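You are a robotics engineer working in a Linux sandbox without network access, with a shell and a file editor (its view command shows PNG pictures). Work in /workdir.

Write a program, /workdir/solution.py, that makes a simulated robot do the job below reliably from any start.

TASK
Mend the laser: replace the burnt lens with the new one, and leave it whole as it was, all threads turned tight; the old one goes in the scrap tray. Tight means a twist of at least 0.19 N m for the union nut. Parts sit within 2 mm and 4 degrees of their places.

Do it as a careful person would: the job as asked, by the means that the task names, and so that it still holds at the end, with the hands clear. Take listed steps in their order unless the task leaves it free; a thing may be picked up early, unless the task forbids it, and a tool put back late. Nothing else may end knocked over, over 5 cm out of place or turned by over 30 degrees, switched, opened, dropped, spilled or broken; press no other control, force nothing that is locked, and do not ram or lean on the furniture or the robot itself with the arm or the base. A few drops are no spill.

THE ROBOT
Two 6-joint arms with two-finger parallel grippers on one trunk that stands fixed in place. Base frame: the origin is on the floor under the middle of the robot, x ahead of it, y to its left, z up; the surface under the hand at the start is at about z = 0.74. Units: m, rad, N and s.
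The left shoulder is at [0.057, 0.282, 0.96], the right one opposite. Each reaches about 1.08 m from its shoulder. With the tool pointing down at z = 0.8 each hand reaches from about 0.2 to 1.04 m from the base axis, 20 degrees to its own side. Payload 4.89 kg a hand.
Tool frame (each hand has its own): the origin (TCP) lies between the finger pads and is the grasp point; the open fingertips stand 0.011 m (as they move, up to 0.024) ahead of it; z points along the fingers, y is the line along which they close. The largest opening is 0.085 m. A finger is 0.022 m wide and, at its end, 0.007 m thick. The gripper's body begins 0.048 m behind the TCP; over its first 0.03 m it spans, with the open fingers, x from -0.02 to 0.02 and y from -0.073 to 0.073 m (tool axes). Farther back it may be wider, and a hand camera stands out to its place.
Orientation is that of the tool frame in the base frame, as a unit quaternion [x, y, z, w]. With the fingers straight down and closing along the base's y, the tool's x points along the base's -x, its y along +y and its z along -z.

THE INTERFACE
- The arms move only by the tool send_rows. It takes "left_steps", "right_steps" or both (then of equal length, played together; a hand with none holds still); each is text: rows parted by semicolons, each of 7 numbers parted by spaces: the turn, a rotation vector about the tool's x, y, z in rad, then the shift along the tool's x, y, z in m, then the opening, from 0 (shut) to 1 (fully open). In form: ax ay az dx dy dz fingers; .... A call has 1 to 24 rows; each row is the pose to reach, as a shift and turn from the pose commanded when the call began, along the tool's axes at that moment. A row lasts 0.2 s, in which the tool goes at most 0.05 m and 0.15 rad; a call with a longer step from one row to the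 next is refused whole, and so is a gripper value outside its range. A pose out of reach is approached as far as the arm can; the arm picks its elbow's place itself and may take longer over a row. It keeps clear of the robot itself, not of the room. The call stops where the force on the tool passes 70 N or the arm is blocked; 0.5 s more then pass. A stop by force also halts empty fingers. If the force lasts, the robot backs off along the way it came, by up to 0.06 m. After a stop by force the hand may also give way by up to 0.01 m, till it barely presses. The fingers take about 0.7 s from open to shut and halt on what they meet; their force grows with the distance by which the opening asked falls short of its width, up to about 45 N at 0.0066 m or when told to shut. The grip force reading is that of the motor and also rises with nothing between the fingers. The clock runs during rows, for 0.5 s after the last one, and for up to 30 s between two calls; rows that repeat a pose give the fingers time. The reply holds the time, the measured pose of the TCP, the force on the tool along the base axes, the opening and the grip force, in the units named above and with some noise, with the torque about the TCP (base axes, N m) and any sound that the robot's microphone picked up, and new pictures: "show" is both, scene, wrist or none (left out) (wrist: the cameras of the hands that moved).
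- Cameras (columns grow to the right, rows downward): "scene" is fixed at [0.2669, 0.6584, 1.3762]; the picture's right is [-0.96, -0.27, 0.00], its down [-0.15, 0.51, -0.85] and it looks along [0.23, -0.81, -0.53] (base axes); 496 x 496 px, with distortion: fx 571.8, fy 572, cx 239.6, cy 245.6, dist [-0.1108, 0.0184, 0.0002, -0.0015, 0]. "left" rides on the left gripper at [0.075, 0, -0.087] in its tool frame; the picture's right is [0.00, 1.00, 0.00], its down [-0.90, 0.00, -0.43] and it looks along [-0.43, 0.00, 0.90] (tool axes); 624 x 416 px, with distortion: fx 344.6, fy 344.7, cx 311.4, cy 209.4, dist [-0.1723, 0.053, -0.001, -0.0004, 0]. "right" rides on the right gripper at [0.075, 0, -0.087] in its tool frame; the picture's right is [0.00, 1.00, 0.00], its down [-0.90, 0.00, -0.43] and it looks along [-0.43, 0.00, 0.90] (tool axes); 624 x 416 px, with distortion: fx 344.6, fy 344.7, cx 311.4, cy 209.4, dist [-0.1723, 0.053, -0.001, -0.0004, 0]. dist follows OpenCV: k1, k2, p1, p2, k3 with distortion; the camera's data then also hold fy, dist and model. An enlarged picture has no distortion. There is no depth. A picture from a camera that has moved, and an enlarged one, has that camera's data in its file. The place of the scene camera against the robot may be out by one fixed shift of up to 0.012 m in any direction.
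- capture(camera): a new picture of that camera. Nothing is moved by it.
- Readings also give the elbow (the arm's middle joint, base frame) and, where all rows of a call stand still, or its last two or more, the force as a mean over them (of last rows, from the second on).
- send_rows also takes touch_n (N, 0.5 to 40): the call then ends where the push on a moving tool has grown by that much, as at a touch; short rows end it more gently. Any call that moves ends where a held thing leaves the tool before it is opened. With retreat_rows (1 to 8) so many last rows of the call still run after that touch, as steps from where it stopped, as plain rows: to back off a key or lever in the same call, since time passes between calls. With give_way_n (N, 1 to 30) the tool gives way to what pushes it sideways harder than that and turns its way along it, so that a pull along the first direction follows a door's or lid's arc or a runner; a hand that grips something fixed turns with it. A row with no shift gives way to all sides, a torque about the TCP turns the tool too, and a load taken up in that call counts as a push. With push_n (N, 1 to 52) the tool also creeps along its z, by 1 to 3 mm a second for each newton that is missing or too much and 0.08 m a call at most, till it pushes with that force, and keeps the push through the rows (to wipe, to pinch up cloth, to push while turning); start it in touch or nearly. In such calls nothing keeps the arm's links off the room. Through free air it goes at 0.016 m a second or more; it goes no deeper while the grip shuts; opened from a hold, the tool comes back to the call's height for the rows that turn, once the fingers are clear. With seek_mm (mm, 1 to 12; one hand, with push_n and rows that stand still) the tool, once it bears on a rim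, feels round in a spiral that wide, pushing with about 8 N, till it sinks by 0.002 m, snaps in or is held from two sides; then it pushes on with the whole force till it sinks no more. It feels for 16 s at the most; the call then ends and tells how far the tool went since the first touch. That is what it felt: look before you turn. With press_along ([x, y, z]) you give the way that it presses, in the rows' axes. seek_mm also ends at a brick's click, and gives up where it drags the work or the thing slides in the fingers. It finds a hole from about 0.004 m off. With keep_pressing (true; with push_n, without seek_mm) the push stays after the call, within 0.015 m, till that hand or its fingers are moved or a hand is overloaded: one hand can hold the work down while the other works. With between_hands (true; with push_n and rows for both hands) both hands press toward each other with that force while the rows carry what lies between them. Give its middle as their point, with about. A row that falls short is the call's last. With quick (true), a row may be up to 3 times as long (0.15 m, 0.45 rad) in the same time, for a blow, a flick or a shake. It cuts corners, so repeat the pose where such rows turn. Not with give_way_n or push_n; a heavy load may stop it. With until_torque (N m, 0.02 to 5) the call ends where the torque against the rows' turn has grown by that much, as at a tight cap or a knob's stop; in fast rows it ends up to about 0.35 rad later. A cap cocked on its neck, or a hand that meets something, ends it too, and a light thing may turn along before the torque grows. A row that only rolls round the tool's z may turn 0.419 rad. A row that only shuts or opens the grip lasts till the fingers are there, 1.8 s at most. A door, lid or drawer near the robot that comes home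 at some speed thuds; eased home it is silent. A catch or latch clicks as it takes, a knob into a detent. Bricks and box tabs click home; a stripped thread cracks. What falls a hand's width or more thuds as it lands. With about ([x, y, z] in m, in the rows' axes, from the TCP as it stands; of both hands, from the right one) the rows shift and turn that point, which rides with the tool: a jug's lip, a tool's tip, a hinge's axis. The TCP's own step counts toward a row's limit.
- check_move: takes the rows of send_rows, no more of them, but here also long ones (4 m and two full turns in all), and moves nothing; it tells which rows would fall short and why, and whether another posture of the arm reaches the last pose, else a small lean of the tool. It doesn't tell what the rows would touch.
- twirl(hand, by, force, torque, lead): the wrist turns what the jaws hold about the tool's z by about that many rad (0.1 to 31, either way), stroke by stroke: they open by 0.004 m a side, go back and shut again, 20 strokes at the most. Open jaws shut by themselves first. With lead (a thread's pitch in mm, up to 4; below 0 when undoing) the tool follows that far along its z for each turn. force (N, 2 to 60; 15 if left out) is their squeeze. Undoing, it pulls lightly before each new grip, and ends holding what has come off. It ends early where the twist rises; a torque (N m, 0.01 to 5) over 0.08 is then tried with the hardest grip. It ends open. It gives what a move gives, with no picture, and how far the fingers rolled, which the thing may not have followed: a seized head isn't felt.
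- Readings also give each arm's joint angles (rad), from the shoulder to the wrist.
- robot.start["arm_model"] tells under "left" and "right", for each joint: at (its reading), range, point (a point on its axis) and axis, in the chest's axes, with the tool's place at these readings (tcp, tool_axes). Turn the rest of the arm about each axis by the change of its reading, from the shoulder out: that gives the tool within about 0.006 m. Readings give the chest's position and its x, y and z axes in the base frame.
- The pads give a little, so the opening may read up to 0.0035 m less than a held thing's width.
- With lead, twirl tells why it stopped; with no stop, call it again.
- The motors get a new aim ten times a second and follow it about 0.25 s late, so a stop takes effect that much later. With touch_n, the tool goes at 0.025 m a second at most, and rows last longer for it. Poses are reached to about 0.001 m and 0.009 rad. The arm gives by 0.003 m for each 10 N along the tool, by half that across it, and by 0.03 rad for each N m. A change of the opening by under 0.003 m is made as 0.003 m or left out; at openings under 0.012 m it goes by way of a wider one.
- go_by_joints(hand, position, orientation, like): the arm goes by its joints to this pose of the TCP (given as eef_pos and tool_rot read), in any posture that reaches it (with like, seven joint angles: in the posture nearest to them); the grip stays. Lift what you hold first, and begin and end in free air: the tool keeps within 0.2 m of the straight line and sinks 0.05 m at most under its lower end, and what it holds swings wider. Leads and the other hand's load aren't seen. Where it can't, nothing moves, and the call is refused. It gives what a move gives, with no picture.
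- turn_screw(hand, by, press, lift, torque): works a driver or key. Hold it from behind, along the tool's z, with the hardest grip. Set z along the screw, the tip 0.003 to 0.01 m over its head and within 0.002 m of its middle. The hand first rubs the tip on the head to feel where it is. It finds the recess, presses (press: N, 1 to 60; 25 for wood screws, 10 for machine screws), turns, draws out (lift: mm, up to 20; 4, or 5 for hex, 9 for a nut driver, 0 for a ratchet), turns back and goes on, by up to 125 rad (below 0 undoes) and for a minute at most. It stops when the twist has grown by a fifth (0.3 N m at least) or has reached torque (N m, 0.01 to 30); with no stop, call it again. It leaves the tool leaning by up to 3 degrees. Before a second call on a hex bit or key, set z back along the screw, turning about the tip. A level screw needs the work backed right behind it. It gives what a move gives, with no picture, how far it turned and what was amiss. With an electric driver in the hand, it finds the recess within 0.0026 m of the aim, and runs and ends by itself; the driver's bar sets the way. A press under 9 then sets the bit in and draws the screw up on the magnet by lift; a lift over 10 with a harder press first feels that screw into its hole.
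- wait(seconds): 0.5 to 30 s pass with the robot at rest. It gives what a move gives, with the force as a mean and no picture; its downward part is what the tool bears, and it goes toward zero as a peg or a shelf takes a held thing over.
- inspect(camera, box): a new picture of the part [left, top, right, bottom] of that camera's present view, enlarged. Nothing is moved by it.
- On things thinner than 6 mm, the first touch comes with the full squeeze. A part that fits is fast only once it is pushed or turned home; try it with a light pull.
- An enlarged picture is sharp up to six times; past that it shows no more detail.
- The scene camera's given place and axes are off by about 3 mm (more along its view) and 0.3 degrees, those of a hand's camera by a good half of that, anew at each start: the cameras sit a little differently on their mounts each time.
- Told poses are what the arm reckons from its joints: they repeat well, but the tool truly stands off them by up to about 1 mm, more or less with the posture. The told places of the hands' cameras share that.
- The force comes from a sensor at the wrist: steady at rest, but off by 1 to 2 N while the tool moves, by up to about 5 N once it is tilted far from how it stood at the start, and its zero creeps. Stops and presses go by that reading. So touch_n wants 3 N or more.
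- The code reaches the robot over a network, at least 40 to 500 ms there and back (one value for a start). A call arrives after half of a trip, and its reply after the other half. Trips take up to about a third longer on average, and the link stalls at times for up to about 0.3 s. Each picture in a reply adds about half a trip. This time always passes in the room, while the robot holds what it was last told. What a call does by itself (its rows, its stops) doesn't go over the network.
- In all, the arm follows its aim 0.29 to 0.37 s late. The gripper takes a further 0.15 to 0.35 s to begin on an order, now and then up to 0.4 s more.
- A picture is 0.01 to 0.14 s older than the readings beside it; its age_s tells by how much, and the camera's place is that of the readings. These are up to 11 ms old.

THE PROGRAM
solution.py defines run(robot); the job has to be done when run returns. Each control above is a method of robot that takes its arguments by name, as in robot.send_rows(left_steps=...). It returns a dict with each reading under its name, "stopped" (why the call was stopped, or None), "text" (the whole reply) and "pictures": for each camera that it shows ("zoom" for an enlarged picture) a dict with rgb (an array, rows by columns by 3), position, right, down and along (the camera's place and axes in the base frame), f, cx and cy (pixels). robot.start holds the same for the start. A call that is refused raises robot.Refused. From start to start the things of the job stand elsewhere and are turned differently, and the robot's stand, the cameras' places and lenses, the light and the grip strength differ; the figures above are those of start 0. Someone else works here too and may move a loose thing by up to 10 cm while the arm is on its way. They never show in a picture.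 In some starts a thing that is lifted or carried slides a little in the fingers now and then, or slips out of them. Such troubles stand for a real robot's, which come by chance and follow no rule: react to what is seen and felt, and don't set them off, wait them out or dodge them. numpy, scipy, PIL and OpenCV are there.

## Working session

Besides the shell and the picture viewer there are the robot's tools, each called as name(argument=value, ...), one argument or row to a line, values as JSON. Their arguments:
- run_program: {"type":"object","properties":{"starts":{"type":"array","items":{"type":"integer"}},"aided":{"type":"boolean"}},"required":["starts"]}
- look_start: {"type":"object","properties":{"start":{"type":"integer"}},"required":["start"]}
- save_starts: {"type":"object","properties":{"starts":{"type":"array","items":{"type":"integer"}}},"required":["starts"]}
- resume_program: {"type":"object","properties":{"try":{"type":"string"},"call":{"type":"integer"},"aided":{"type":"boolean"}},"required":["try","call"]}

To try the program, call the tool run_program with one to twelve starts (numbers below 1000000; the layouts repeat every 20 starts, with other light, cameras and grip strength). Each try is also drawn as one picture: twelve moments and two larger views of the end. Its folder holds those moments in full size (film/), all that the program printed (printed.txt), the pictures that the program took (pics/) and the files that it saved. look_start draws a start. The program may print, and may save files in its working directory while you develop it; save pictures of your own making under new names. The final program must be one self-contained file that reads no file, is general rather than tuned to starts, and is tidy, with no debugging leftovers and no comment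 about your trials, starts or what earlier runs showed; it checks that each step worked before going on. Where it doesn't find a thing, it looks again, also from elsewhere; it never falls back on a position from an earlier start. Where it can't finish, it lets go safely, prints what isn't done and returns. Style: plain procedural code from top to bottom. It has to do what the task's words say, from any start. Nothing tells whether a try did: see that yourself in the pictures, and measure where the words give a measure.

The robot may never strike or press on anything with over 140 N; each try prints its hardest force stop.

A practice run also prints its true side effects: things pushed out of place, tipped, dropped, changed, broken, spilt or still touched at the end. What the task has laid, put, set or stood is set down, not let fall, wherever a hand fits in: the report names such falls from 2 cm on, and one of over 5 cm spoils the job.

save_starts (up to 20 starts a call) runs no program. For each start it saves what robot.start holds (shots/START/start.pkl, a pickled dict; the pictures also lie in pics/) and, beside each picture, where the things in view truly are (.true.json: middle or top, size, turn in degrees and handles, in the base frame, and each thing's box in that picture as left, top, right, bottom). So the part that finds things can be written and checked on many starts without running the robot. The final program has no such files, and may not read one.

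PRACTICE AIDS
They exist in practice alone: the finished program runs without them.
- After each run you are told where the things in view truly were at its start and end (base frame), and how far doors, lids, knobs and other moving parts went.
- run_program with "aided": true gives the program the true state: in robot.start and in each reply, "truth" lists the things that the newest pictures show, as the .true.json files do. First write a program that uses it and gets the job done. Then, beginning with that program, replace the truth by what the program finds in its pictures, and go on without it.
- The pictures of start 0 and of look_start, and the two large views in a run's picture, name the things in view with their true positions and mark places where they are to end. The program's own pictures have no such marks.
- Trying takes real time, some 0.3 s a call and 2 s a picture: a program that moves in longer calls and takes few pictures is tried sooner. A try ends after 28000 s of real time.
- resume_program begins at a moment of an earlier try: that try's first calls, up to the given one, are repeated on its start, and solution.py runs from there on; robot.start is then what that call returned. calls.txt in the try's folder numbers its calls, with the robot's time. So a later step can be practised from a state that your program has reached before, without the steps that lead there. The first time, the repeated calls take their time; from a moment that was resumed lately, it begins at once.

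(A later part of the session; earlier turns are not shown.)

```bash
cd /workdir && sed -n 1,620p main.py
```

```text
"""Replace the burnt lens of a laser head, with the right arm and its camera.

The union nut is unscrewed and parked, the rings and cones above the lens are lifted off together and parked, the
burnt lens is set down in the scrap tray, and the head is built up again on the new lens and tightened. Parts that
slip or are moved are looked for, stood upright if they have toppled, and put back in their order.
"""
from functools import lru_cache
from types import SimpleNamespace

import cv2
import numpy as np
from scipy.ndimage import binary_fill_holes, distance_transform_edt, label
from scipy.spatial.transform import Rotation

MM = 0.001
EAST, NORTH, UP = np.eye(3)
FULL_OPENING = 0.085
MOST_LEAN = 0.75
LEANS = MOST_LEAN * np.linspace(-1, 1, 5)
CELL = 0.005
OVERVIEW = 0.33
TRIES = 5
YAWS = 0.3 * np.arange(-16, 17)
BLURS = (3.0, 2.2, 1.4, 1.0, 0.6, 0.6)

PITCH = 0.0015
THREAD_LENGTH = 0.0045
STROKE_YAWS = (-1.5, 1.64)
TIGHT = 0.4

TRAY_HALF = np.array([0.06, 0.05])
TRAY_HEIGHT = 0.025
TRAY_FLOOR = 0.004

# The parts are solids of revolution, given as (radius, height) in mm: the outline outside and in the bore, the rims
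# that show as edges, and rings just under the skin that show the colour. seat is the height of the foot over the
# table when the part is fitted, and clear is the height of the head without this part and those above it.
RING_BORE = [(15.5, 0), (15.5, 4.3), (10.7, 4.3)]
LENS = dict(seat=75, clear=79, colour='red',
            outside=[(22, 0), (22, 12), (14, 12), (14, 16)], bore=RING_BORE + [(0, 4.3)],
            rims=[(22, 0.4), (22, 11.3), (13.9, 16), (10.9, 15.8), (15.5, 0), (10.7, 4.3)],
            skin=[(18.5, 1.2), (20.8, 6), (18, 10.8)], window=[(6, 5.5), (6, 14.8)])
PARTS = {
    'burnt lens': dict(LENS, glass='sooty'),
    'new lens': dict(LENS, glass='glassy'),
    'seal ring': dict(seat=87, clear=91, colour='pale',
                      outside=[(22, 0), (22, 10), (14, 10), (14, 14)], bore=RING_BORE,
                      rims=[(22, 0), (22, 10.2), (13.9, 14), (10.7, 14), (15.5, 0), (10.7, 4.3)],
                      skin=[(18.5, 1.2), (20.8, 5), (18, 8.8)]),
    'powder ring': dict(seat=97, clear=101, colour='yellow',
                        outside=[(22, 0), (22, 12), (14, 12), (14, 16)], bore=RING_BORE,
                        rims=[(22, 0.2), (22, 11.5), (13.9, 16), (10.7, 16), (15.5, 0), (10.7, 4.3)],
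                        skin=[(18.5, 1.2), (20.8, 6), (18, 10.8)]),
    'inner cone': dict(seat=109, clear=113, colour='grey',
                       outside=[(22, 0), (22, 10), (15, 10), (4, 36)], bore=RING_BORE + [(2, 36)],
                       rims=[(22, 0), (21.8, 10.2), (15, 10.2), (4, 36), (1.8, 36), (15.3, 0)],
                       skin=[(18.5, 1.2), (20.8, 5), (18, 8.8), (9.5, 19), (5, 30)]),
    'outer cone': dict(seat=119, clear=145, colour='copper',
                       outside=[(22, 0), (22, 10), (18, 10), (7, 34)], bore=[(15.3, 0), (15.3, 10), (3.5, 34)],
                       rims=[(22, 0.3), (21.7, 10), (18, 10), (7, 34), (3.5, 34), (15.3, 0)],
                       skin=[(18.5, 1.2), (20.8, 5), (13.6, 17), (8.6, 28)]),
    'nut': dict(seat=64, clear=153, colour='dark',
                outside=[(29, 0), (29, 69), (27, 71)], bore=[(24, 0), (24, 65), (18.8, 65)],
                rims=[(29, 0.5), (29, 69), (27.1, 71.1), (18.8, 71.1)],
                skin=[(26.5, 1.2), (27.8, 12), (27.8, 35), (27.8, 58), (25, 69.8), (21.5, 69.8)]),
}
STACK = ('seal ring', 'powder ring', 'inner cone', 'outer cone')
BENEATH = {'seal ring': ('new lens',), 'nut': STACK}
HEAD_HEIGHT = PARTS['nut']['clear'] * MM


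class Slipped(Exception):
    """The part is not, or no longer, properly in the fingers."""


class Stuck(Exception):
    """The job cannot go on."""


# ---------------------------------------------------------------- shapes

def apart(points, point):
    """The level distance."""
    return np.linalg.norm((points - point)[..., :2], axis=-1)


def circle(radius, height, count=16):
    angle = np.linspace(0, 2 * np.pi, count, endpoint=False)
    return np.stack([radius * np.cos(angle), radius * np.sin(angle), np.full(count, height)], 1)


def grid_round(centre, half, step):
    """A square of level points round a point, as rows x columns x 3."""
    line = np.arange(-round(half / step), round(half / step) + 1) * step
    return centre + line[:, None, None] * EAST + line[None, :, None] * NORTH


@lru_cache(None)
def pile_of(*names):
    """The shape, in metres, of one part or of several that sit in one another, lowest first."""
    first = PARTS[names[0]]
    pile = SimpleNamespace(names=names, seat=first['seat'] * MM, clear=first['clear'] * MM,
                           sections=[], rims=[], skin=[])
    for part in map(PARTS.get, names):
        lines = {key: (np.array(part[key]) + [0, part['seat'] - first['seat']]) * MM
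                 for key in ('outside', 'bore', 'rims', 'skin', 'window') if key in part}
        pile.sections.append((lines['outside'], lines['bore']))
        pile.rims += [circle(*rim, 96) for rim in lines['rims']]
        pile.skin += [(np.vstack([circle(*ring) for ring in lines[key]]), part[colour])
                      for key, colour in (('skin', 'colour'), ('window', 'glass')) if key in lines]
    pile.rims = np.array(pile.rims)
    pile.outline = np.vstack([outside for outside, _ in pile.sections])
    pile.radius, pile.height = pile.outline.max(0)
    pile.flat = pile.height < 0.03
    pile.grip = 0.0455 if 'nut' in names else min(pile.sections[-1][0][1, 1] / 2, 0.011)
    return pile


def thing_at(pile, foot, axis=UP):
    """A pile in a pose, with its middle, its lowest and highest level, and the radius that it covers on the table."""
    slant = np.hypot(*axis[:2])
    level, spread = foot[2] + pile.outline[:, 1] * axis[2], pile.outline[:, 0] * slant
    return SimpleNamespace(pile=pile, foot=foot, axis=axis, middle=foot + axis * pile.height / 2,
                           low=(level - spread).min(), high=(level + spread).max(),
                           radius=np.hypot(pile.radius, slant * pile.height / 2), upright=axis[2] > 0.98,
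                           frame=Rotation.align_vectors([axis], [UP])[0].as_matrix())


def resting_poses(pile, point, by_a_wall):
    """The ways in which a pile can rest: upright, on its side, and a flat one upside down or leaning on a low wall."""
    tilts = [np.pi / 2, 2.11 if 'cone' in pile.names[-1] else np.pi]
    if by_a_wall and pile.flat:
        tilts += [0.55, np.pi - 0.55]
    axes = [UP] + [axis for tilt in tilts for axis in circle(np.sin(tilt), np.cos(tilt), 16 if tilt < np.pi else 1)]
    things = [thing_at(pile, -axis * pile.height / 2, axis) for axis in axes]
    return [thing_at(pile, point + thing.foot - thing.low * UP, thing.axis) for thing in things]


def in_sight(thing, points, eye):
    """Which points, given in a thing's own frame, it does not itself hide from an eye."""
    sight = (eye - thing.foot) @ thing.frame - points
    sight /= np.linalg.norm(sight, axis=-1, keepdims=True)
    ray = points[..., None, :] + sight[..., None, :] * np.geomspace(0.002, 0.1, 20)[:, None]
    radius, height = np.hypot(ray[..., 0], ray[..., 1]), ray[..., 2]
    solid = [(radius < np.interp(height, outside[:, 1], outside[:, 0], 0, 0) - 0.0002)
             & (radius > np.interp(height, bore[:, 1], bore[:, 0]) - 0.001) for outside, bore in thing.pile.sections]
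    return ~np.any(solid, (0, -1))


# ---------------------------------------------------------------- pictures

def ramp(value, zero, one):
    return np.clip((value - zero) / (one - zero), 0, 1)


def colour_maps(rgb, wood_saturation):
    """How much each pixel looks like each material, and the saturation of the table's wood.

    The wood is the reference for brightness and cast. Its expected saturation tells it from paper in warm light.
    """
    image = cv2.GaussianBlur(rgb.astype(np.float32) / 255, (0, 0), 0.8)
    hue, sat, val = cv2.split(cv2.cvtColor(image, cv2.COLOR_RGB2HSV))
    woody = (hue > 12) & (hue < 60) & (sat > 0.72 * wood_saturation) & (sat < 0.6) & (val > 0.25)
    usual = np.float32([0.7, 0.56, 0.4])
    reference = np.median(image[woody], axis=0) if woody.mean() > 0.03 else usual
    glaring_wood = (val > 0.97) & (hue > 20) & (hue < 65) & (sat > 0.1) & (sat < 0.45)
    saturation = 1 - reference[2] / reference[0]
    unlike_paper = sat > 0.5 * saturation
    glare = ramp(val, 0.9, 0.97)
    hue, sat, val = cv2.split(cv2.cvtColor(image * (usual / reference), cv2.COLOR_RGB2HSV))
    hue = (hue + 90) % 360 - 90
    lit = ramp(val, 0.1, 0.18)
    wood = ramp(hue, 20, 25) * ramp(hue, 46, 41) * ramp(sat, 0.28, 0.34) * ramp(sat, 0.64, 0.57) * ramp(val, 0.3, 0.38)
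    maps = {'wood': np.maximum(wood, glaring_wood & unlike_paper),
            'red': ramp(hue, -25, -15) * ramp(hue, 15, 10) * ramp(sat, 0.2, 0.35) * lit,
            'copper': ramp(hue, 9, 14) * ramp(hue, 32, 27) * ramp(sat, 0.48, 0.58) * lit,
            'yellow': ramp(hue, 32, 37) * ramp(hue, 75, 65) * ramp(sat + 0.12 * glare, 0.55, 0.66) * lit,
            'dark': ramp(val, 0.54, 0.38) * ramp(sat * val, 0.17, 0.11),
            'grey': ramp(sat, 0.4, 0.28) * ramp(val, 0.12, 0.2) * (1 - 0.3 * ramp(val, 0.6, 0.75)) * ~glaring_wood,
            'pale': ramp(sat, 0.34, 0.24) * ramp(val, 0.36, 0.5) * ~glaring_wood,
            'glassy': ramp(sat, 0.34, 0.24) * ramp(val - sat, 0.14, 0.28)}
    return dict(maps, sooty=(1 - maps['glassy']) * (1 - maps['red'])), saturation


def gradients(rgb):
    image = cv2.GaussianBlur(np.sqrt(rgb.astype(np.float32) + 6), (0, 0), 0.6)
    return [cv2.Sobel(image, -1, *way) / 8 for way in ((1, 0), (0, 1))]


def project(pic, points):
    offset = points - pic['position']
    depth = np.maximum(offset @ pic['along'], 1e-3)
    x, y = offset @ pic['right'] / depth, offset @ pic['down'] / depth
    k1, k2, p1, p2, k3 = pic['dist']
    r2 = np.minimum(x * x + y * y, 3)
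    k = 1 + r2 * (k1 + r2 * (k2 + r2 * k3))
    u = x * k + 2 * p1 * x * y + p2 * (r2 + 2 * x * x)
    v = y * k + 2 * p2 * x * y + p1 * (r2 + 2 * y * y)
    return np.stack([pic['f'] * u + pic['cx'], pic['fy'] * v + pic['cy']], -1)


def sample(image, pixels):
    grid = pixels.reshape(-1, pixels.shape[-2], 2).astype(np.float32)
    return cv2.remap(image, grid, None, cv2.INTER_LINEAR).reshape(pixels.shape[:-1] + image.shape[2:])


def share(pic, colour, points, places):
    """For each place, how much of a patch of points round it has a colour in the picture (0 to 1)."""
    pixels = project(pic, places[:, None] + points)
    seen = sample(pic['open'], pixels)
    return (sample(pic[colour], pixels) * seen).sum(1) / np.maximum(seen.sum(1), 0.6 * len(points))


def peaks(places, score, least, spacing):
    """The places with the highest scores over a least one, best first and no nearer to one another than given."""
    found = []
    while score.max(initial=least) > least:
        found.append((score.max(), places[score.argmax()]))
        score = np.where(apart(places, found[-1][1]) < spacing, least, score)
    return found


def likeness(pics, thing, shifts):
    """For each shift of a thing, how well the pictures show its colours on its skin (0 to 1)."""
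    score, count = np.ones(len(shifts)), 0
    for pic in pics:
        for points, colour in thing.pile.skin:
            points = points[in_sight(thing, points, pic['position'])] @ thing.frame.T
            if len(points):
                weight = min(len(points) / 16, 1)
                score *= (0.02 + share(pic, colour, points, thing.foot + shifts)) ** weight
                count += weight
    return score ** (1 / max(count, 1))


def contrast(pics, thing, shifts):
    """For each shift of a thing, how free of its colour the pictures are just outside its outline (0.6 to 1)."""
    rims = thing.pile.rims[:, ::4].reshape(-1, 3) @ thing.frame.T
    shares = []
    for pic in pics:
        outward = Rotation.align_vectors([pic['position'] - thing.middle], [UP])[0].apply(circle(1, 0))
        halo = rims[np.argmax(rims @ outward.T, 0)] + 0.004 * outward
        halo = np.vstack([halo, (halo + np.roll(halo, 1, 0)) / 2])
        shares.append(share(pic, PARTS[thing.pile.names[-1]]['colour'], halo, thing.foot + shifts))
    return np.maximum(1 - 1.5 * np.mean(shares, 0), 0.6)


def rims_in_view(pic, thing):
    """The points on a thing's rims that a picture shows, their pixels, and the direction across the rim at each."""
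    points = thing.foot + thing.pile.rims @ thing.frame.T
    pixels = project(pic, points)
    normals = (np.roll(pixels, 1, 1) - np.roll(pixels, -1, 1))[..., ::-1] * [1, -1]
    normals /= np.linalg.norm(normals, axis=-1, keepdims=True) + 1e-9
    seen = ((pixels > 2) & (pixels < np.array(pic['rgb'].shape[1::-1]) - 3)).all(-1)
    seen &= in_sight(thing, thing.pile.rims, pic['position'])
    return points[seen], pixels[seen], normals[seen]


def fit_rims(pics, thing, shifts, turns=(), blurs=BLURS):
    """Shift and turn a thing, within about the given spans, till its rims lie on edges in the pictures.

    Returns the thing in its new pose, and how well rims and edges agree.
    """
    moves = np.array([[*shift, 0, 0, 0] for shift in shifts] + [[0, 0, 0, *turn] for turn in turns])
    across = np.arange(-40, 40.1, 0.5)
    random = np.random.default_rng(0)
    spread = np.eye(len(moves)) / 2
    for blur in blurs:
        edges, slopes = [], []
        for pic in pics:
            points, pixels, normals = rims_in_view(pic, thing)
            if len(points) < 30:
                return thing, 0.0
            strips = pixels[:, None] + normals[:, None] * across[:, None]
            change = sum(sample(pic['gradient'][way], strips) * normals[:, way, None, None] for way in (0, 1))
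            edges.append(np.linalg.norm(change, axis=-1))
            flow = moves[:, None, :3] + np.cross(moves[:, None, 3:], points - thing.middle)
            slopes.append(((project(pic, points + 0.01 * flow) - pixels) * normals).sum(-1) / 0.01)
        edge = np.vstack(edges)
        edge = edge / (edge + 0.2)
        ridge = cv2.GaussianBlur(edge, (0, 1), blur) - cv2.GaussianBlur(edge, (0, 1), 6 + 2 * blur)
        tried = random.normal(size=(1500, len(moves))) @ spread
        column = ((tried @ np.hstack(slopes) - across[0]) * 2 + 0.5).astype(int).clip(0, len(across) - 1)
        agreement = ridge[np.arange(len(ridge)), column].mean(1)
        ranked = tried[np.argsort(-agreement)]
        spread = 1.2 * np.linalg.cholesky(np.cov(ranked[:45].T)).T
        step = ranked[:1 if blur > 1 else 8].mean(0) @ moves
        axis = Rotation.from_rotvec(step[3:]).apply(thing.axis)
        thing = thing_at(thing.pile, thing.middle + step[:3] - axis * thing.pile.height / 2, axis)
    return thing, agreement.max()


def recognise(pics, guesses, span, on_head=False):
    """Of several guesses at what rests near a place and how, the one that the pictures bear out best, or None.

    The guesses are narrowed down by colour, by a rough fit of the rims and by a fine one.
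< truncated lines 297-331 >
...t'])
    for key in ('position', 'right', 'down', 'along'):
        pic[key] = np.array(pic[key], float)
    pic['position'] += job.turn.apply(job.camera_error)
    maps, saturation = colour_maps(pic['rgb'], job.wood_saturation)
    pic.update(maps, gradient=gradients(pic['rgb']), bare=False)
    if job.head is None:
        job.wood_saturation = saturation
    half = job.width / 2 - 0.004
    (left, top), (right, _) = project(pic, job.position + job.turn.apply([[0.016, -half, 0.024], [0.016, half, 0.024]]))
    pic['open'] = np.ones(pic['rgb'].shape[:2], np.float32)
    pic['open'][int(top):, :int(left)] = pic['open'][int(top):, int(right):] = 0
    if job.held:
        load = load_at(job, job.position, job.turn)
        rims = project(pic, load.foot + load.pile.rims @ load.frame.T).reshape(-1, 2).astype(np.int32)
        cv2.fillConvexPoly(pic['open'], cv2.convexHull(rims), 0)
        cv2.polylines(pic['open'], [cv2.convexHull(rims)], True, 0, 25)
    if job.wood is not None and pic['position'][2] > job.table + 0.19:
        seen = table_in_view(job, pic)
        wood = cv2.morphologyEx(pic['wood'], cv2.MORPH_OPEN, np.ones((7, 7), np.uint8))
        patches = label(seen & (sample(wood, project(pic, job.cells)) > 0.3))[0]
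        pic['bare'] = (patches > 0) & (np.bincount(patches.ravel())[patches] > 30)
        job.wood[seen] = pic['bare'][seen]
        job.ever_bare |= pic['bare']
    return pic


# ---------------------------------------------------------------- the arm

def tool_turn(yaw, lean=0.0):
    """Fingers down, the camera on the robot's side at yaw 0; a positive lean tips the fingers away from the camera."""
    return Rotation.from_euler('ZY', [yaw, np.pi - lean])


def load_at(job, position, turn):
    """The held pile, as it is when the tool has this pose."""
    return thing_at(job.held.pile, position + turn.apply(job.held.foot), turn.apply(job.held.axis))


def note_readings(job, reply):
    job.position = np.array(reply['right_eef_pos'], float)
    job.turn = Rotation.from_quat(reply['right_tool_rot'])
    job.twist = reply['right_wrist_torque'][2]
    job.width = reply['right_width']
    job.pan = reply['right_joint angles'][0]


def set_aim(job, position, turn):
    """Keep track of the commanded pose, which the rows count from. The yaw is unwrapped along the wrist's range."""
    job.aim, job.aim_turn = position, turn
    x, y, z = turn.as_matrix().T
    job.yaw = job.pan + (np.arctan2(-y[0], y[1]) - job.pan + np.pi) % (2 * np.pi) - np.pi
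    job.lean = np.arctan2(-x[2], -z[2])


def send(job, rows, **stops):
    """Play rows of (turn, shift) with the present opening. Returns whether the call was stopped."""
    text = '; '.join(' '.join(f'{value:.5f}' for value in (*row, job.opening / FULL_OPENING)) for row in rows)
    reply = job.robot.send_rows(right_steps=text, **stops)
    note_readings(job, reply)
    if reply['stopped'] or 'out of reach' in reply['text']:
        set_aim(job, job.position, job.turn)
    else:
        set_aim(job, job.aim + job.aim_turn.apply(rows[-1][3:]), job.aim_turn * Rotation.from_rotvec(rows[-1][:3]))
    if job.held and (job.width < 0.03 or 'left the tool' in reply['text']):
        raise Slipped
    return bool(reply['stopped'])


def move(job, target, yaw=None, lean=None, step=0.04, **stops):
    """Go straight to a pose. Returns whether something stopped the hand on the way."""
    goal = np.array([*target, job.yaw if yaw is None else yaw, job.lean if lean is None else lean])
    for _ in range(4):
        start = np.array([*job.aim, job.yaw, job.lean])
        count = int(max(np.linalg.norm((goal - start)[:3]) / step, np.linalg.norm((goal - start)[3:]) / 0.13)) + 1
        back = job.aim_turn.inv()
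        rows = [[*(back * tool_turn(*pose[3:])).as_rotvec(), *back.apply(pose[:3] - job.aim)]
                for pose in np.linspace(start, goal, count + 1)[1:25]]
        if send(job, rows, **stops):
            return True
        if count <= 24:
            break
    # Single readings scatter, so the tracked pose is only drawn a little toward each.
    error = (job.aim_turn.inv() * job.turn).as_rotvec()
    set_aim(job, job.aim + 0.25 * (job.position - job.aim), job.aim_turn * Rotation.from_rotvec(0.25 * error))
    return False


def travel(job, target, yaw, lean=0.0):
    """Rise till the hand and its load pass over what is on the way, go across, and come down to the target."""
    if job.held:
        hang = max(-load_at(job, np.zeros(3), tool_turn(0, tilt)).low for tilt in np.linspace(job.lean, lean, 5))
        height = job.table + job.held.pile.clear + 0.012 + hang
    else:
        height = job.table + (OVERVIEW if large_thing_between(job, job.aim, target) else HEAD_HEIGHT + 0.037)
    height = max(height, min(target[2], job.aim[2]))
    legs = [(target, yaw, lean)]
    if target[2] < height - 0.005:
        legs.insert(0, ([*target[:2], height], yaw, lean))
    if job.aim[2] < height - 0.005:
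        legs.insert(0, ([*job.aim[:2], height], None, None))
    for leg in legs:
        if move(job, *leg, step=0.025 if job.held else 0.04):
            raise Stuck('the arm met something on its way')


def set_fingers(job, opening):
    job.opening = min(opening, FULL_OPENING)
    send(job, [np.zeros(6)] * 2)


def roll(job, angle, rise=0.0, step=0.4, **stops):
    """Roll the tool about its own axis, anticlockwise seen from above. Returns whether the call was stopped."""
    count = min(int(abs(angle) / step) + 1, 24)
    return send(job, [np.array([0, 0, -angle, 0, 0, -rise]) * (row + 1) / count for row in range(count)], **stops)


def spare_reach(job, position, yaw, lean=0.0):
    """How much farther out the arm could take the tool from this pose; also small near the ends of the wrist's roll."""
    wrist = position - tool_turn(yaw, lean).apply([0, 0, 0.242]) - job.shoulder
    distance = max(np.hypot(*wrist[:2]), 0.14)
    longest = np.hypot(np.sqrt(max(0.817 ** 2 - wrist[2] ** 2, 0)) + 0.1 * np.cos(lean), 0.133)
    pan = np.arctan2(wrist[1], wrist[0]) - np.arcsin(0.133 / distance)
    return min(longest - distance, distance - 0.2, 0.2 * (2.9 - abs(yaw - pan)))


def within_reach(job, position):
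    """The position itself, or the nearest one toward the shoulder that the upright tool reaches with some to spare."""
    outward = (position - job.shoulder) * [1, 1, 0]
    return position - outward / np.linalg.norm(outward) * max(0.02 - spare_reach(job, position, 0.0), 0)


def park_left_arm(robot):
    position = np.array(robot.start['left_eef_pos'], float)
    way = np.array([min(position[0], 0.45), max(position[1], 0.5), max(position[2], 1.12)]) - position
    shift = Rotation.from_quat(robot.start['left_tool_rot']).inv().apply(way)
    count = min(int(np.linalg.norm(way) / 0.04) + 1, 24)
    rows = [' '.join(f'{value:.4f}' for value in (0, 0, 0, *shift * (row + 1) / count, 1)) for row in range(count)]
    robot.send_rows(left_steps='; '.join(rows))


# ---------------------------------------------------------------- room on the table

def known_things(job, head_height=HEAD_HEIGHT):
    """Middle, radius and top of the head and of the loose piles."""
    return [(job.head, 0.031, job.table + head_height)] + [(thing.middle, thing.radius, thing.high)
                                                           for thing in job.loose.values()]


def table_in_view(job, pic, head_height=HEAD_HEIGHT):
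    """The cells of the table that a picture shows, with neither the hand nor a known thing before them."""
    seen = sample(pic['open'], project(pic, job.cells)) > 0.99
    sight = (pic['position'] - job.cells) / (pic['position'][2] - job.table)
    for middle, radius, top in known_things(job, head_height):
        for level in np.linspace(0.01, top - job.table, 8):
            seen &= apart(job.cells + level * sight, middle) > radius + 0.006
    return seen


def beyond_tray(job, points):
    """How far outside the scrap tray's rim points lie; negative inside."""
    centre, yaw = job.tray
    local = (points - centre) @ Rotation.from_euler('z', yaw).as_matrix()
    return (np.abs(local[..., :2]) - TRAY_HALF).max(-1)


def known_floor(job):
    """The cells that have been seen bare at some time, and those of the scrap tray."""
    return job.ever_bare | (job.tray is not None and beyond_tray(job, job.cells) < 0)


def large_thing_between(job, start, end):
    """Whether the straight way between two points grazes something large, such as a standing leaflet, or ends on it."""
    depth = CELL * distance_transform_edt(~known_floor(job) & (apart(job.cells, job.head) > 0.06))
    way = np.linspace(start, end, 20)
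    return (apart(job.cells[depth > 0.06][:, None], way) < np.minimum(0.05 + 0.6 * apart(way, end), 0.1)).any()


def height_map(job, spared=lambda points: False):
    """How high things may stand over each cell, but for one in a spared area.

    What is not known is taken to rise steeply from its outline.
    """
    bare = job.wood | spared(job.cells)
    heights = np.where(bare, 0, np.minimum(0.005 + 1.5 * CELL * distance_transform_edt(~bare), 0.3))
    if job.tray is not None:
        outside = beyond_tray(job, job.cells)
        heights[outside < 0.015] = np.minimum(heights[outside < 0.015], TRAY_HEIGHT)
        heights[outside < 0] = TRAY_HEIGHT
        heights[outside < -0.008] = 0
    for middle, radius, top in known_things(job):
        if not spared(middle):
            heights[apart(job.cells, middle) < radius] = top - job.table
    return heights


def room(job, heights, poses, opening):
    """For each pose (position, yaw, lean), the hand's gap to the things on the table, or its spare reach if less.

    A want of reach counts tenfold, since the gaps are reckoned cautiously and the reach is not.
    """
    half = opening / 2
    finger = [(0.006, half + 0.003, 0.016, 0.005), (-0.006, half + 0.003, 0.016, 0.005),
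              (0, half + 0.009, -0.004, 0.012), (0, half + 0.016, -0.03, 0.016), (0, 0.05, -0.065, 0.02)]
    balls = np.array([(x, side * y, z, radius) for x, y, z, radius in finger for side in (-1, 1)]
                     + [(0, 0, -0.09, 0.042), (0, 0, -0.16, 0.05), (0, 0, -0.27, 0.12),
                        (0.075, 0, -0.087, 0.03), (0.045, 0, -0.1, 0.02)])
    distance = apart(job.cells, poses[0][0])
    near = (heights > 0) & (distance < np.where(heights > 0.06, 0.35, 0.17))
    near &= (distance < 0.08) | (np.indices(near.shape) % 2 == 0).all(0)
    columns, tops = job.cells[near][:, :2], job.table + heights[near]
    gaps = []
    for position, yaw, lean in poses:
        centres = position + tool_turn(yaw, lean).apply(balls[:, :3])
        spare = spare_reach(job, position + tool_turn(yaw, lean).apply(-0.06 * abs(lean) * UP), yaw, lean)
        beside = np.linalg.norm(centres[:, None, :2] - columns, axis=-1)
        above = np.maximum(centres[:, 2:] - tops, 0)
        gaps.append((np.hypot(beside, above) - balls[:, 3:]).min(initial=min(spare, 10 * spare)))
    return np.array(gaps)


def roomiest(job, poses, gaps, bonus=0.0):
    """The pose with enough room and the least turning from where the hand is, and its room."""
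    turning = np.array([0.001 * abs(yaw - job.yaw) + 0.01 * abs(lean) for _, yaw, lean in poses])
    best = np.argmax(np.minimum(gaps, 0.02) - turning + bonus * (gaps > 0.003))
    return poses[best], gaps[best]


def parking_pose(job, lean):
    """A place on bare table near the head, and a yaw, with room for the held pile and for the hand; or None."""
    heights = height_map(job)
    free = (CELL * distance_transform_edt((heights == 0) & job.wood))[::3, ::3].ravel()
    places = job.cells[::3, ::3].reshape(-1, 3)
    distance = apart(places, job.shoulder)
    merit = 1 + np.minimum(free, 0.07) - 0.1 * apart(places, job.head) - 0.3 * np.maximum(distance - 0.8, 0)
    # On the robot's side of the head, a part that slips is the likeliest to roll off the table.
    merit -= 0.15 * np.maximum(job.head[0] - places[:, 0], 0)
    merit[(free < job.held.radius + 0.008) | (distance > 0.88)] = 0
    # A pile that is left lying should have room for the hand to lean either way when it is taken again.
    lying = load_at(job, job.position, tool_turn(0, lean)).axis[2] < 0.7
    leans = [lean, -MOST_LEAN, MOST_LEAN] if lying else [lean]
    choices = []
    for value, place in peaks(places, merit, 0, 0.04)[:12]:
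        options = [[(position_for(job, place, yaw, lean), yaw, tilt) for yaw in job.yaw + YAWS] for tilt in leans]
        gaps = np.array([room(job, heights, poses, job.width + 0.014) for poses in options])
        (_, yaw, _), gap = roomiest(job, options[0], np.minimum(gaps[0], np.maximum(gaps.min(0), 0.002)))
        if gap > 0:
            choices.append((value + 2 * min(gap, 0.02), len(choices), place, yaw))
    return max(choices)[2:] if choices else None


# ---------------------------------------------------------------- finding things

def find_head(job):
    """Search the table from above for the black nut round the copper cone, and confirm it from straight over it."""
    whole = pile_of('nut', 'outer cone')
    shifts = grid_round(np.zeros(3), 0.33, 0.004).reshape(-1, 3)
    move(job, [*job.aim[:2], max(job.aim[2], 1.1)])
    for view in ([0.5, 0], [0.68, 0], [0.35, 0], [0.55, -0.25], [0.5, 0.2]):
        move(job, [*view, 1.12], 0.0, 0.0)
        guess = thing_at(whole, np.array([*view, job.table + whole.seat]))
        for _, foot in peaks(guess.foot + shifts, likeness([take_picture(job)], guess, shifts), 0.6, 0.04)[:2]:
            move(job, within_reach(job, np.array([*foot[:2], 1.06])), 0.0, 0.0)
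            thing = recognise([take_picture(job)], [thing_at(whole, foot)], 0.03)
            if thing and thing.upright:
                return np.array([*thing.foot[:2], job.table])
    raise Stuck('the laser head was not found')


def measure_head(job):
    """Fix the head's axis, the table's height and the camera's mounting error, and map the table round the head."""
    job.cells = grid_round(job.head, 0.4, CELL)
    job.wood, job.ever_bare = np.zeros((2, *job.cells.shape[:2]), bool)
    feet, terms = [], []
    for yaw in (0.0, 1.5, 3.0, STROKE_YAWS[0]):
        move(job, job.head + 0.22 * UP, yaw, 0.0)
        thing = fit_rims([take_picture(job)], on_seat(job, 'nut', 'outer cone'), [0.005 * EAST, 0.005 * NORTH])[0]
        feet.append(thing.foot[:2])
        terms.append(np.hstack([np.eye(2), job.turn.as_matrix()[:2, :2]]))
    # The mounting error turns with the hand and the head does not.
    job.head[:2] = np.linalg.lstsq(np.vstack(terms), np.hstack(feet), rcond=None)[0][:2]

    top = np.array([*job.head[:2], on_seat(job, 'nut').high + 0.022])
    set_fingers(job, 0.041)
    move(job, top + 0.012 * UP, STROKE_YAWS[0], 0.0)
    if not move(job, top - 0.012 * UP, step=0.001, touch_n=4):
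        raise Stuck('the nut was not felt where it was seen')
    job.table += job.position[2] - top[2]
    job.head[2] = job.cells[..., 2] = job.table
    move(job, job.aim + 0.006 * UP)
```

```bash
cd /workdir && sed -n 294,334p main.py; echo ......; sed -n 620,930p main.py
```

```text
    """Of several guesses at what rests near a place and how, the one that the pictures bear out best, or None.

    The guesses are narrowed down by colour, by a rough fit of the rims and by a fine one.
    """
    def colours(thing, shifts):
        return likeness(pics, thing, shifts) * (1 if on_head else contrast(pics, thing, shifts))

    if not pics:
        return None
    shifts = grid_round(np.zeros(3), span, 0.003).reshape(-1, 3)
    spans = np.diag([0.004, 0.004, 0.003])
    ranked = []
    for guess in guesses:
        score = colours(guess, shifts)
        foot = guess.foot + shifts[score > score.max() - 0.02].mean(0)
        if score.max() > 0.3:
            ranked.append((score.max(), guess.low, thing_at(guess.pile, foot, guess.axis)))
    for count, blurs in ((80, BLURS[:2]), (8, BLURS)):
        entries, ranked = sorted(ranked, key=lambda entry: -entry[0])[:count], []
        for _, floor, guess in entries:
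            thing, agreement = fit_rims(pics, guess, spans, 0.15 * np.eye(3), blurs)
            extent = np.mean([len(rims_in_view(pic, thing)[0]) for pic in pics]) / 400
            merit = agreement * extent ** 0.4 * colours(thing, np.zeros((1, 3)))[0]
            ranked.append((merit / (1 + ((thing.low - floor) / 0.012) ** 2), floor, thing))
    merit, floor, thing = max(ranked, key=lambda entry: entry[0], default=(0, 0, None))
    if merit < 0.075:
        return None
    if abs(thing.axis[2]) > 0.98:
        axis = np.sign(thing.axis[2]) * UP
        thing = fit_rims(pics, thing_at(thing.pile, thing.middle - axis * thing.pile.height / 2, axis), spans)[0]
        # Depth is what the pictures tell least surely, and nothing stands lower than what it rests on.
        thing = thing_at(thing.pile, thing.foot + max(floor - thing.low, 0) * UP, axis)
    return thing


def take_picture(job):
    """A picture from the hand, with its colour maps and the mask of what the fingers and their load leave open."""
    pic = dict(job.robot.capture(camera='right')['pictures']['right'])
    for key in ('position', 'right', 'down', 'along'):
        pic[key] = np.array(pic[key], float)
    pic['position'] += job.turn.apply(job.camera_error)
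......
    move(job, job.aim + 0.006 * UP)

    nut = on_seat(job, 'nut')
    set_fingers(job, FULL_OPENING)
    move(job, grip_position(nut, job.yaw, 0.0), step=0.005, touch_n=5)
    job.camera_error = job.turn.inv().apply(nut.foot - fit_rims([take_picture(job)], nut, 0.005 * np.eye(3))[0].foot)


def on_seat(job, *names):
    """These parts as they are when fitted to the head."""
    return thing_at(pile_of(*names), job.head + pile_of(*names).seat * UP)


def look_over(job, heights, point, level):
    """Two pictures of a point from different sides, from a level or from as much higher as things round it need."""
    set_fingers(job, FULL_OPENING)
    yaws = job.yaw + YAWS
    for rise in (0, 0.04, 0.08, 0.14, 0.22):
        position = within_reach(job, np.array([*point[:2], level + rise]))
        gaps = room(job, heights, [(position, yaw, 0.0) for yaw in yaws], FULL_OPENING)
        sweeps = [yaws[[index, index + 5]][::way] for index in range(len(yaws) - 5) for way in (1, -1)
                  if gaps[index:index + 6].min() > 0.01]
        if sweeps:
            first, last = min(sweeps, key=lambda sweep: abs(sweep[0] - job.yaw) + 0.1 * abs(sweep[1]))
            if apart(job.aim, position) > 0.01 or abs(job.lean) + abs(first - job.yaw) > 0.1:
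                travel(job, position, first)
            pics = []
            for yaw in (first, last):
                move(job, position, yaw, 0.0)
                pics.append(take_picture(job))
            job.wood |= pics[0]['bare']
            return pics
    return []


def search_views(job):
    """Poses from which the whole work area round the head is seen."""
    views = [(0, 0, 0.0), (-0.1, 0.1, 1.5), (-0.1, -0.1, -1.5), (-0.05, 0, 3.0), (-0.05, 0.2, 0.0), (-0.05, -0.2, 0.0)]
    return [(within_reach(job, job.head + [x, y, OVERVIEW]), yaw) for x, y, yaw in views]


def blobs(job, pic, names, least):
    """The places in a picture with a spot of a part's colour and size that scores over a least, as (name, place).

    Those come first that are near the head and where the table has been seen bare. Spots on or behind large things,
    such as a drawing on a leaflet, are left out.
    """
    seen = table_in_view(job, pic, min(pile_of(name).clear for name in names))
    places = job.cells[seen]
    doubt = apart(places, job.head) + 0.4 * ~known_floor(job)[seen]
    found = []
    for name in names:
        radius, colour = pile_of(name).radius, PARTS[name]['colour']
        score = (share(pic, colour, circle(0.7 * radius, radius), places)
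                 * (1 - share(pic, colour, circle(1.9 * radius, radius), places)) ** 2)
        found += [(merit, name, place)
                  for merit, place in peaks(places, (score > least) * (2 + score - doubt), 0, 2 * radius)]
    return [(name, place) for _, name, place in sorted(found, key=lambda entry: -entry[0])
            if not large_thing_between(job, job.head, place)]


def locate(job, names):
    """Find the loose pile that begins with the first of these parts, however it rests. The others may be in it."""
    spots = [(names[0], job.loose[names[0]].middle)] if names[0] in job.loose else []
    job.loose = {name: thing for name, thing in job.loose.items() if name not in names}
    runs = [names[first:last + 1] for last in range(len(names)) for first in range(last + 1)]
    missing, in_vain = set(names), []
    # Plain spots are sought from all sides before doubtful ones, which may be the corner of a sheet.
    for view, least in [(None, 0)] + [(view, least) for least in (0.5, 0.25, 0.25) for view in search_views(job)]:
        if view:
            travel(job, *view)
            spots = [(name, place) for name, place in blobs(job, take_picture(job), sorted(missing), least)
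                     if not any(name == other and apart(place, near) < 0.03 for other, near in in_vain)]
        for name, place in spots[:3]:
            if name not in missing:
                continue
            by_a_wall = job.tray is not None and abs(beyond_tray(job, place)) < 0.035
            guesses = [guess for run in runs if missing.issuperset(run)
                       for guess in resting_poses(pile_of(*run), np.array([*place[:2], job.table]), by_a_wall)]
            thing = recognise(look_over(job, height_map(job), place, job.table + 0.12), guesses, 0.024)
            if thing and all(np.linalg.norm(thing.middle - other.middle) > 0.012 for other in job.loose.values()):
                job.loose[thing.pile.names[0]] = thing
                missing -= set(thing.pile.names)
            elif view:
                in_vain.append((name, place))
            if names[0] not in missing:
                return thing
    raise Stuck(f'the {names[0]} was not found')


def find_on_head(job, names):
    """Look at the head. Returns the pile there that begins with the first of these parts, or None."""
    def look(guesses):
        heights = height_map(job, lambda points: apart(points, job.head) < 0.035)
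        return recognise(look_over(job, heights, job.head, guesses[-1].high + 0.045), guesses, 0.009, on_head=True)

    seated = [on_seat(job, *names[:count + 1]) for count in range(len(names))]
    if names == ('nut',) and job.slipped:
        # A dropped nut can hang aslant on the outer cone.
        foot = on_seat(job, 'outer cone').foot
        thing = look(seated + [thing_at(pile_of('nut'), foot, axis) for axis in circle(np.sin(0.5), np.cos(0.5))])
        if thing and not thing.upright:
            return thing
    job.slipped = False
    return look(seated)


def spot_tray(job, pic):
    """The centre and the yaw of the scrap tray in this picture, or None."""
    edge = np.array([(side, along) for side in (-1, 1) for along in np.linspace(-1, 1, 7)])
    outline = np.vstack([edge, edge[:, ::-1]])
    # What lies in the tray counts as part of it.
    pic = dict(pic, yellow=np.maximum(pic['yellow'], binary_fill_holes(pic['yellow'] > 0.3) & (pic['yellow'] <= 0.3)))

    def best(places, yaws, margin):
        found = []
        for yaw in yaws:
            middle, inside, outside = (
                share(pic, 'yellow', Rotation.from_euler('z', yaw).apply(np.c_[outline * half, np.zeros(len(outline))]),
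                      places + TRAY_HEIGHT * UP) for half in (0.6 * TRAY_HALF, TRAY_HALF - margin, TRAY_HALF + margin))
            score = middle * inside * (1 - outside)
            found.append((score.max(), yaw, places[score > score.max() - 0.02].mean(0)))
        return max(found)

    places = job.cells[::2, ::2].reshape(-1, 3)
    places = places[share(pic, 'yellow', circle(0.035, TRAY_HEIGHT), places) > 0.4]
    score, yaw, centre = best(places, np.arange(0, np.pi, 0.26), 0.012) if len(places) else (0, 0, None)
    if score < 0.45:
        return None
    yaws = np.add.outer([yaw, yaw + np.pi / 2], np.linspace(-0.3, 0.3, 13)).ravel()
    _, yaw, centre = best(grid_round(centre, 0.016, 0.002).reshape(-1, 3), yaws, 0.004)
    return None if large_thing_between(job, job.head, centre) else (centre, yaw)


def locate_tray(job):
    """Find the scrap tray, first where it was last seen, and leave the hand over it."""
    views = search_views(job)
    for _ in range(15):
        aim = job.tray
        if aim is not None:
            travel(job, within_reach(job, aim[0] + 0.01 * EAST + 0.17 * UP), 0.0)
        elif views:
            travel(job, *views.pop(0))
        else:
            break
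        job.tray = spot_tray(job, take_picture(job))
        if aim is not None and job.tray is not None and apart(job.tray[0], aim[0]) < 0.02:
            return
    raise Stuck('the scrap tray was not found')


# ---------------------------------------------------------------- taking and putting

def grip_position(thing, yaw, lean):
    """Where the TCP goes to grip a pile; the fingers' lowest corners stay just over what the pile rests on."""
    turn = tool_turn(yaw, lean)
    by_its_ends = abs(turn.apply(NORTH) @ thing.axis) > 0.7
    point = thing.middle if by_its_ends else thing.foot + thing.pile.grip * thing.axis
    lowest = thing.low + 0.0025 + 0.0095 * np.cos(lean) + 0.011 * abs(np.sin(lean))
    return np.array([*point[:2], max(point[2], lowest)]) - turn.apply(0.0125 * UP)


def righting_lean(axis, lean):
    """The lean at which to put down a pile that is held at a lean, with an axis in the tool's frame.

    The pile is stood upright, or turned by a quarter toward it, if the hand can swing that far; else it stays as it is.
    """
    needed = np.arctan2(-axis[0], -axis[2])
    possible = np.clip(needed, -MOST_LEAN, MOST_LEAN)
    return possible if abs(possible - lean) > min(abs(needed - lean), 1.4) - 0.1 else lean


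def choose_grip(job, thing):
    """The yaw and lean, and the width to close on, that give the hand room and let it right a toppled pile."""
    def covered(points):
        along = np.clip((points - thing.foot) @ thing.axis, 0, thing.pile.height)
        return apart(points, thing.foot + np.multiply.outer(along, thing.axis)) < thing.pile.radius + 0.01

    heights = height_map(job, covered)
    heading = np.arctan2(thing.axis[1], thing.axis[0])
    kinds = [(2 * thing.pile.radius, job.yaw + YAWS if abs(thing.axis[2]) == 1 else heading + np.pi * np.arange(-2, 3))]
    if thing.pile.names == ('nut',) and abs(thing.axis[2]) < 0.3:
        kinds.append((thing.pile.height, heading + np.pi * np.arange(-1.5, 2)))
    choices = []
    for width, yaws in kinds:
        poses = [(grip_position(thing, yaw, lean), yaw, lean) for yaw in yaws for lean in LEANS]
        frames = np.array([tool_turn(yaw, lean).as_matrix() for _, yaw, lean in poses])
        failures = sum((abs(frames[:, :, 1] @ failed[:, 1]) > 0.9) * (frames[:, :, 2] @ failed[:, 2] > 0.95)
                       for failed in job.failed_grips)
        gaps = room(job, heights, poses, min(width + 0.018, FULL_OPENING)) - 0.03 * failures / (failures + 0.5)
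        swings = np.array([abs(righting_lean(thing.axis @ frame, lean) - lean)
                           for frame, (_, _, lean) in zip(frames, poses)])
        to_be_righted = width == kinds[0][0] and thing.pile.names != ('burnt lens',)
        (_, yaw, lean), gap = roomiest(job, poses, gaps, 0.03 * swings * to_be_righted)
        choices.append((min(gap, 0.003), -width, yaw, lean))
    _, width, yaw, lean = max(choices)
    return yaw, lean, -width


def close_on(job, thing, width):
    """Shut the fingers on a pile and check that it is between them, and nothing else with it."""
    set_fingers(job, 0.0)
    if not -0.004 < job.width - width < 0.0018:
        raise Slipped
    back = job.turn.inv()
    middle, axis = back.apply(thing.middle - job.position) * [1, 0, 1], back.apply(thing.axis)
    job.held = thing_at(thing.pile, middle - axis * thing.pile.height / 2, axis)


def reach_for(job, thing, yaw, lean, width):
    """Bring the open fingers round a pile, feeling for anything in the way. Returns it as it was seen from close by."""
    set_fingers(job, width + 0.018)
    position = grip_position(thing, yaw, lean)
    back = tool_turn(yaw, lean).apply(-UP) * (thing.high + 0.032 - position[2]) / np.cos(lean)
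    loose = thing.pile.names[0] in job.loose
    travel(job, position + back + 0.08 * loose * UP, yaw, lean)
    if loose:
        if move(job, position + back, yaw, lean, step=0.005, touch_n=5):
            raise Slipped
        thing, agreement = fit_rims([take_picture(job)], thing, [0.004 * EAST, 0.004 * NORTH])
        if agreement < 0.08:
            raise Slipped
        position = grip_position(thing, yaw, lean)
    move(job, position + 0.9 * back, yaw, lean)
    if move(job, position, step=0.005, touch_n=5):
        raise Slipped
    return thing


def look_at_load(job):
    """Measure where the held pile sits in the fingers. A large slide or a new tilt is believed only if it is plain."""
    x, y, z = job.turn.as_matrix().T
    pics, back = [take_picture(job)], job.turn.inv()
    load, least = load_at(job, job.position, job.turn), 0.1
    for slide, span in ((0, 0.004), (0, 0.01), (0 if load.pile.flat else 0.014, 0.004)):
        guess, shifts = thing_at(load.pile, load.foot + slide * z, load.axis), [span * x, 0.002 * y, span * z]
        thing, agreement = fit_rims(pics, guess, shifts)
        tilted, tilted_agreement = fit_rims(pics, guess, shifts, [20 * span * y])
        if tilted_agreement > agreement and tilted.axis @ load.axis < np.cos(0.0006 / load.pile.height):
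            thing, agreement = tilted, tilted_agreement
        if agreement > least:
            job.held = thing_at(load.pile, back.apply(thing.foot - job.position) * [1, 0, 1], back.apply(thing.axis))
            least = 1.25 * agreement
    return least > 0.1


def lift(job, rise):
    """Raise the pile that was just gripped. If an upright one does not come along as it should, lower it again."""
    start, gripped = job.aim, job.held
    upright, most_slide = load_at(job, job.position, job.turn).upright, 0.002 + gripped.pile.grip / 4
    move(job, start + rise * UP, step=0.008)
    if upright and not (look_at_load(job) and np.linalg.norm(job.held.foot - gripped.foot) < most_slide):
        move(job, start, step=0.002, touch_n=4)
        raise Slipped


def clear_of_walls(job, thing):
    """Slide a flat pile that lies by a wall of the scrap tray to its middle, where the fingers fit round it.

    One that leans on a wall is first tried as it is. Returns the pile as it then lies.
    """
    for _ in range(3):
        if not thing.pile.flat or beyond_tray(job, thing.middle) > 0:
            break
        locate_tray(job)
        way = (job.tray[0] - thing.middle) * [1, 1, 0]
        if np.linalg.norm(way) < 0.014 or (abs(thing.axis[2]) < 1 and not job.failed_grips):
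            break
        top = np.array([*thing.middle[:2], thing.high + 0.024])
        set_fingers(job, 0.0)
        move(job, top + 0.008 * UP, step=0.015)
        if move(job, top - 0.016 * UP, step=0.001, touch_n=4):
            move(job, job.aim + way, step=0.002, push_n=4)
            set_aim(job, job.position, job.turn)
        move(job, job.aim + 0.04 * UP, step=0.01)
        job.loose[thing.pile.names[0]] = thing_at(thing.pile, thing.foot + way, thing.axis)
        thing, job.failed_grips = locate(job, thing.pile.names), []
    return thing


def take(job, thing):
    """Pick a pile up from the table or from the head."""
    yaw, lean, width = choose_grip(job, thing)
    job.failed_grips.append(tool_turn(yaw, lean).as_matrix())
    close_on(job, reach_for(job, thing, yaw, lean, width), width)
    job.failed_grips = []
    lift(job, 0.016 if thing.pile.names[0] in job.loose else job.table + thing.pile.clear + 0.012 - thing.low)
    job.loose.pop(thing.pile.names[0], None)


def position_for(job, place, yaw, lean):
    """The TCP's position at which the held pile is over a place, with the lowest of pile and fingers level with it."""
    load = load_at(job, np.zeros(3), tool_turn(yaw, lean))
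    return place - [*load.middle[:2], min(load.low, -0.022 * np.cos(lean) - 0.011 * abs(np.sin(lean)))]


def let_go(job):
    """Open the fingers gently, a little at first, and draw them straight up."""
    width, rise = job.width, load_at(job, job.position, job.turn).high + 0.03 - job.position[2]
    job.held = None
    for gap in (0.004, 0.014):
        set_fingers(job, width + gap)
    move(job, job.aim + rise * UP, step=0.015)


def set_down(job, place, yaw, lean):
    """Set the held pile down on the table or in the tray. Returns False, still holding it, if something is beneath."""
    travel(job, position_for(job, place + 0.03 * UP, yaw, lean), yaw, lean)
    if load_at(job, job.position, job.turn).upright:
        look_at_load(job)
    for level, step in ((0.006, 0.004), (-0.014, 0.001), (-0.034, 0.001)):
```

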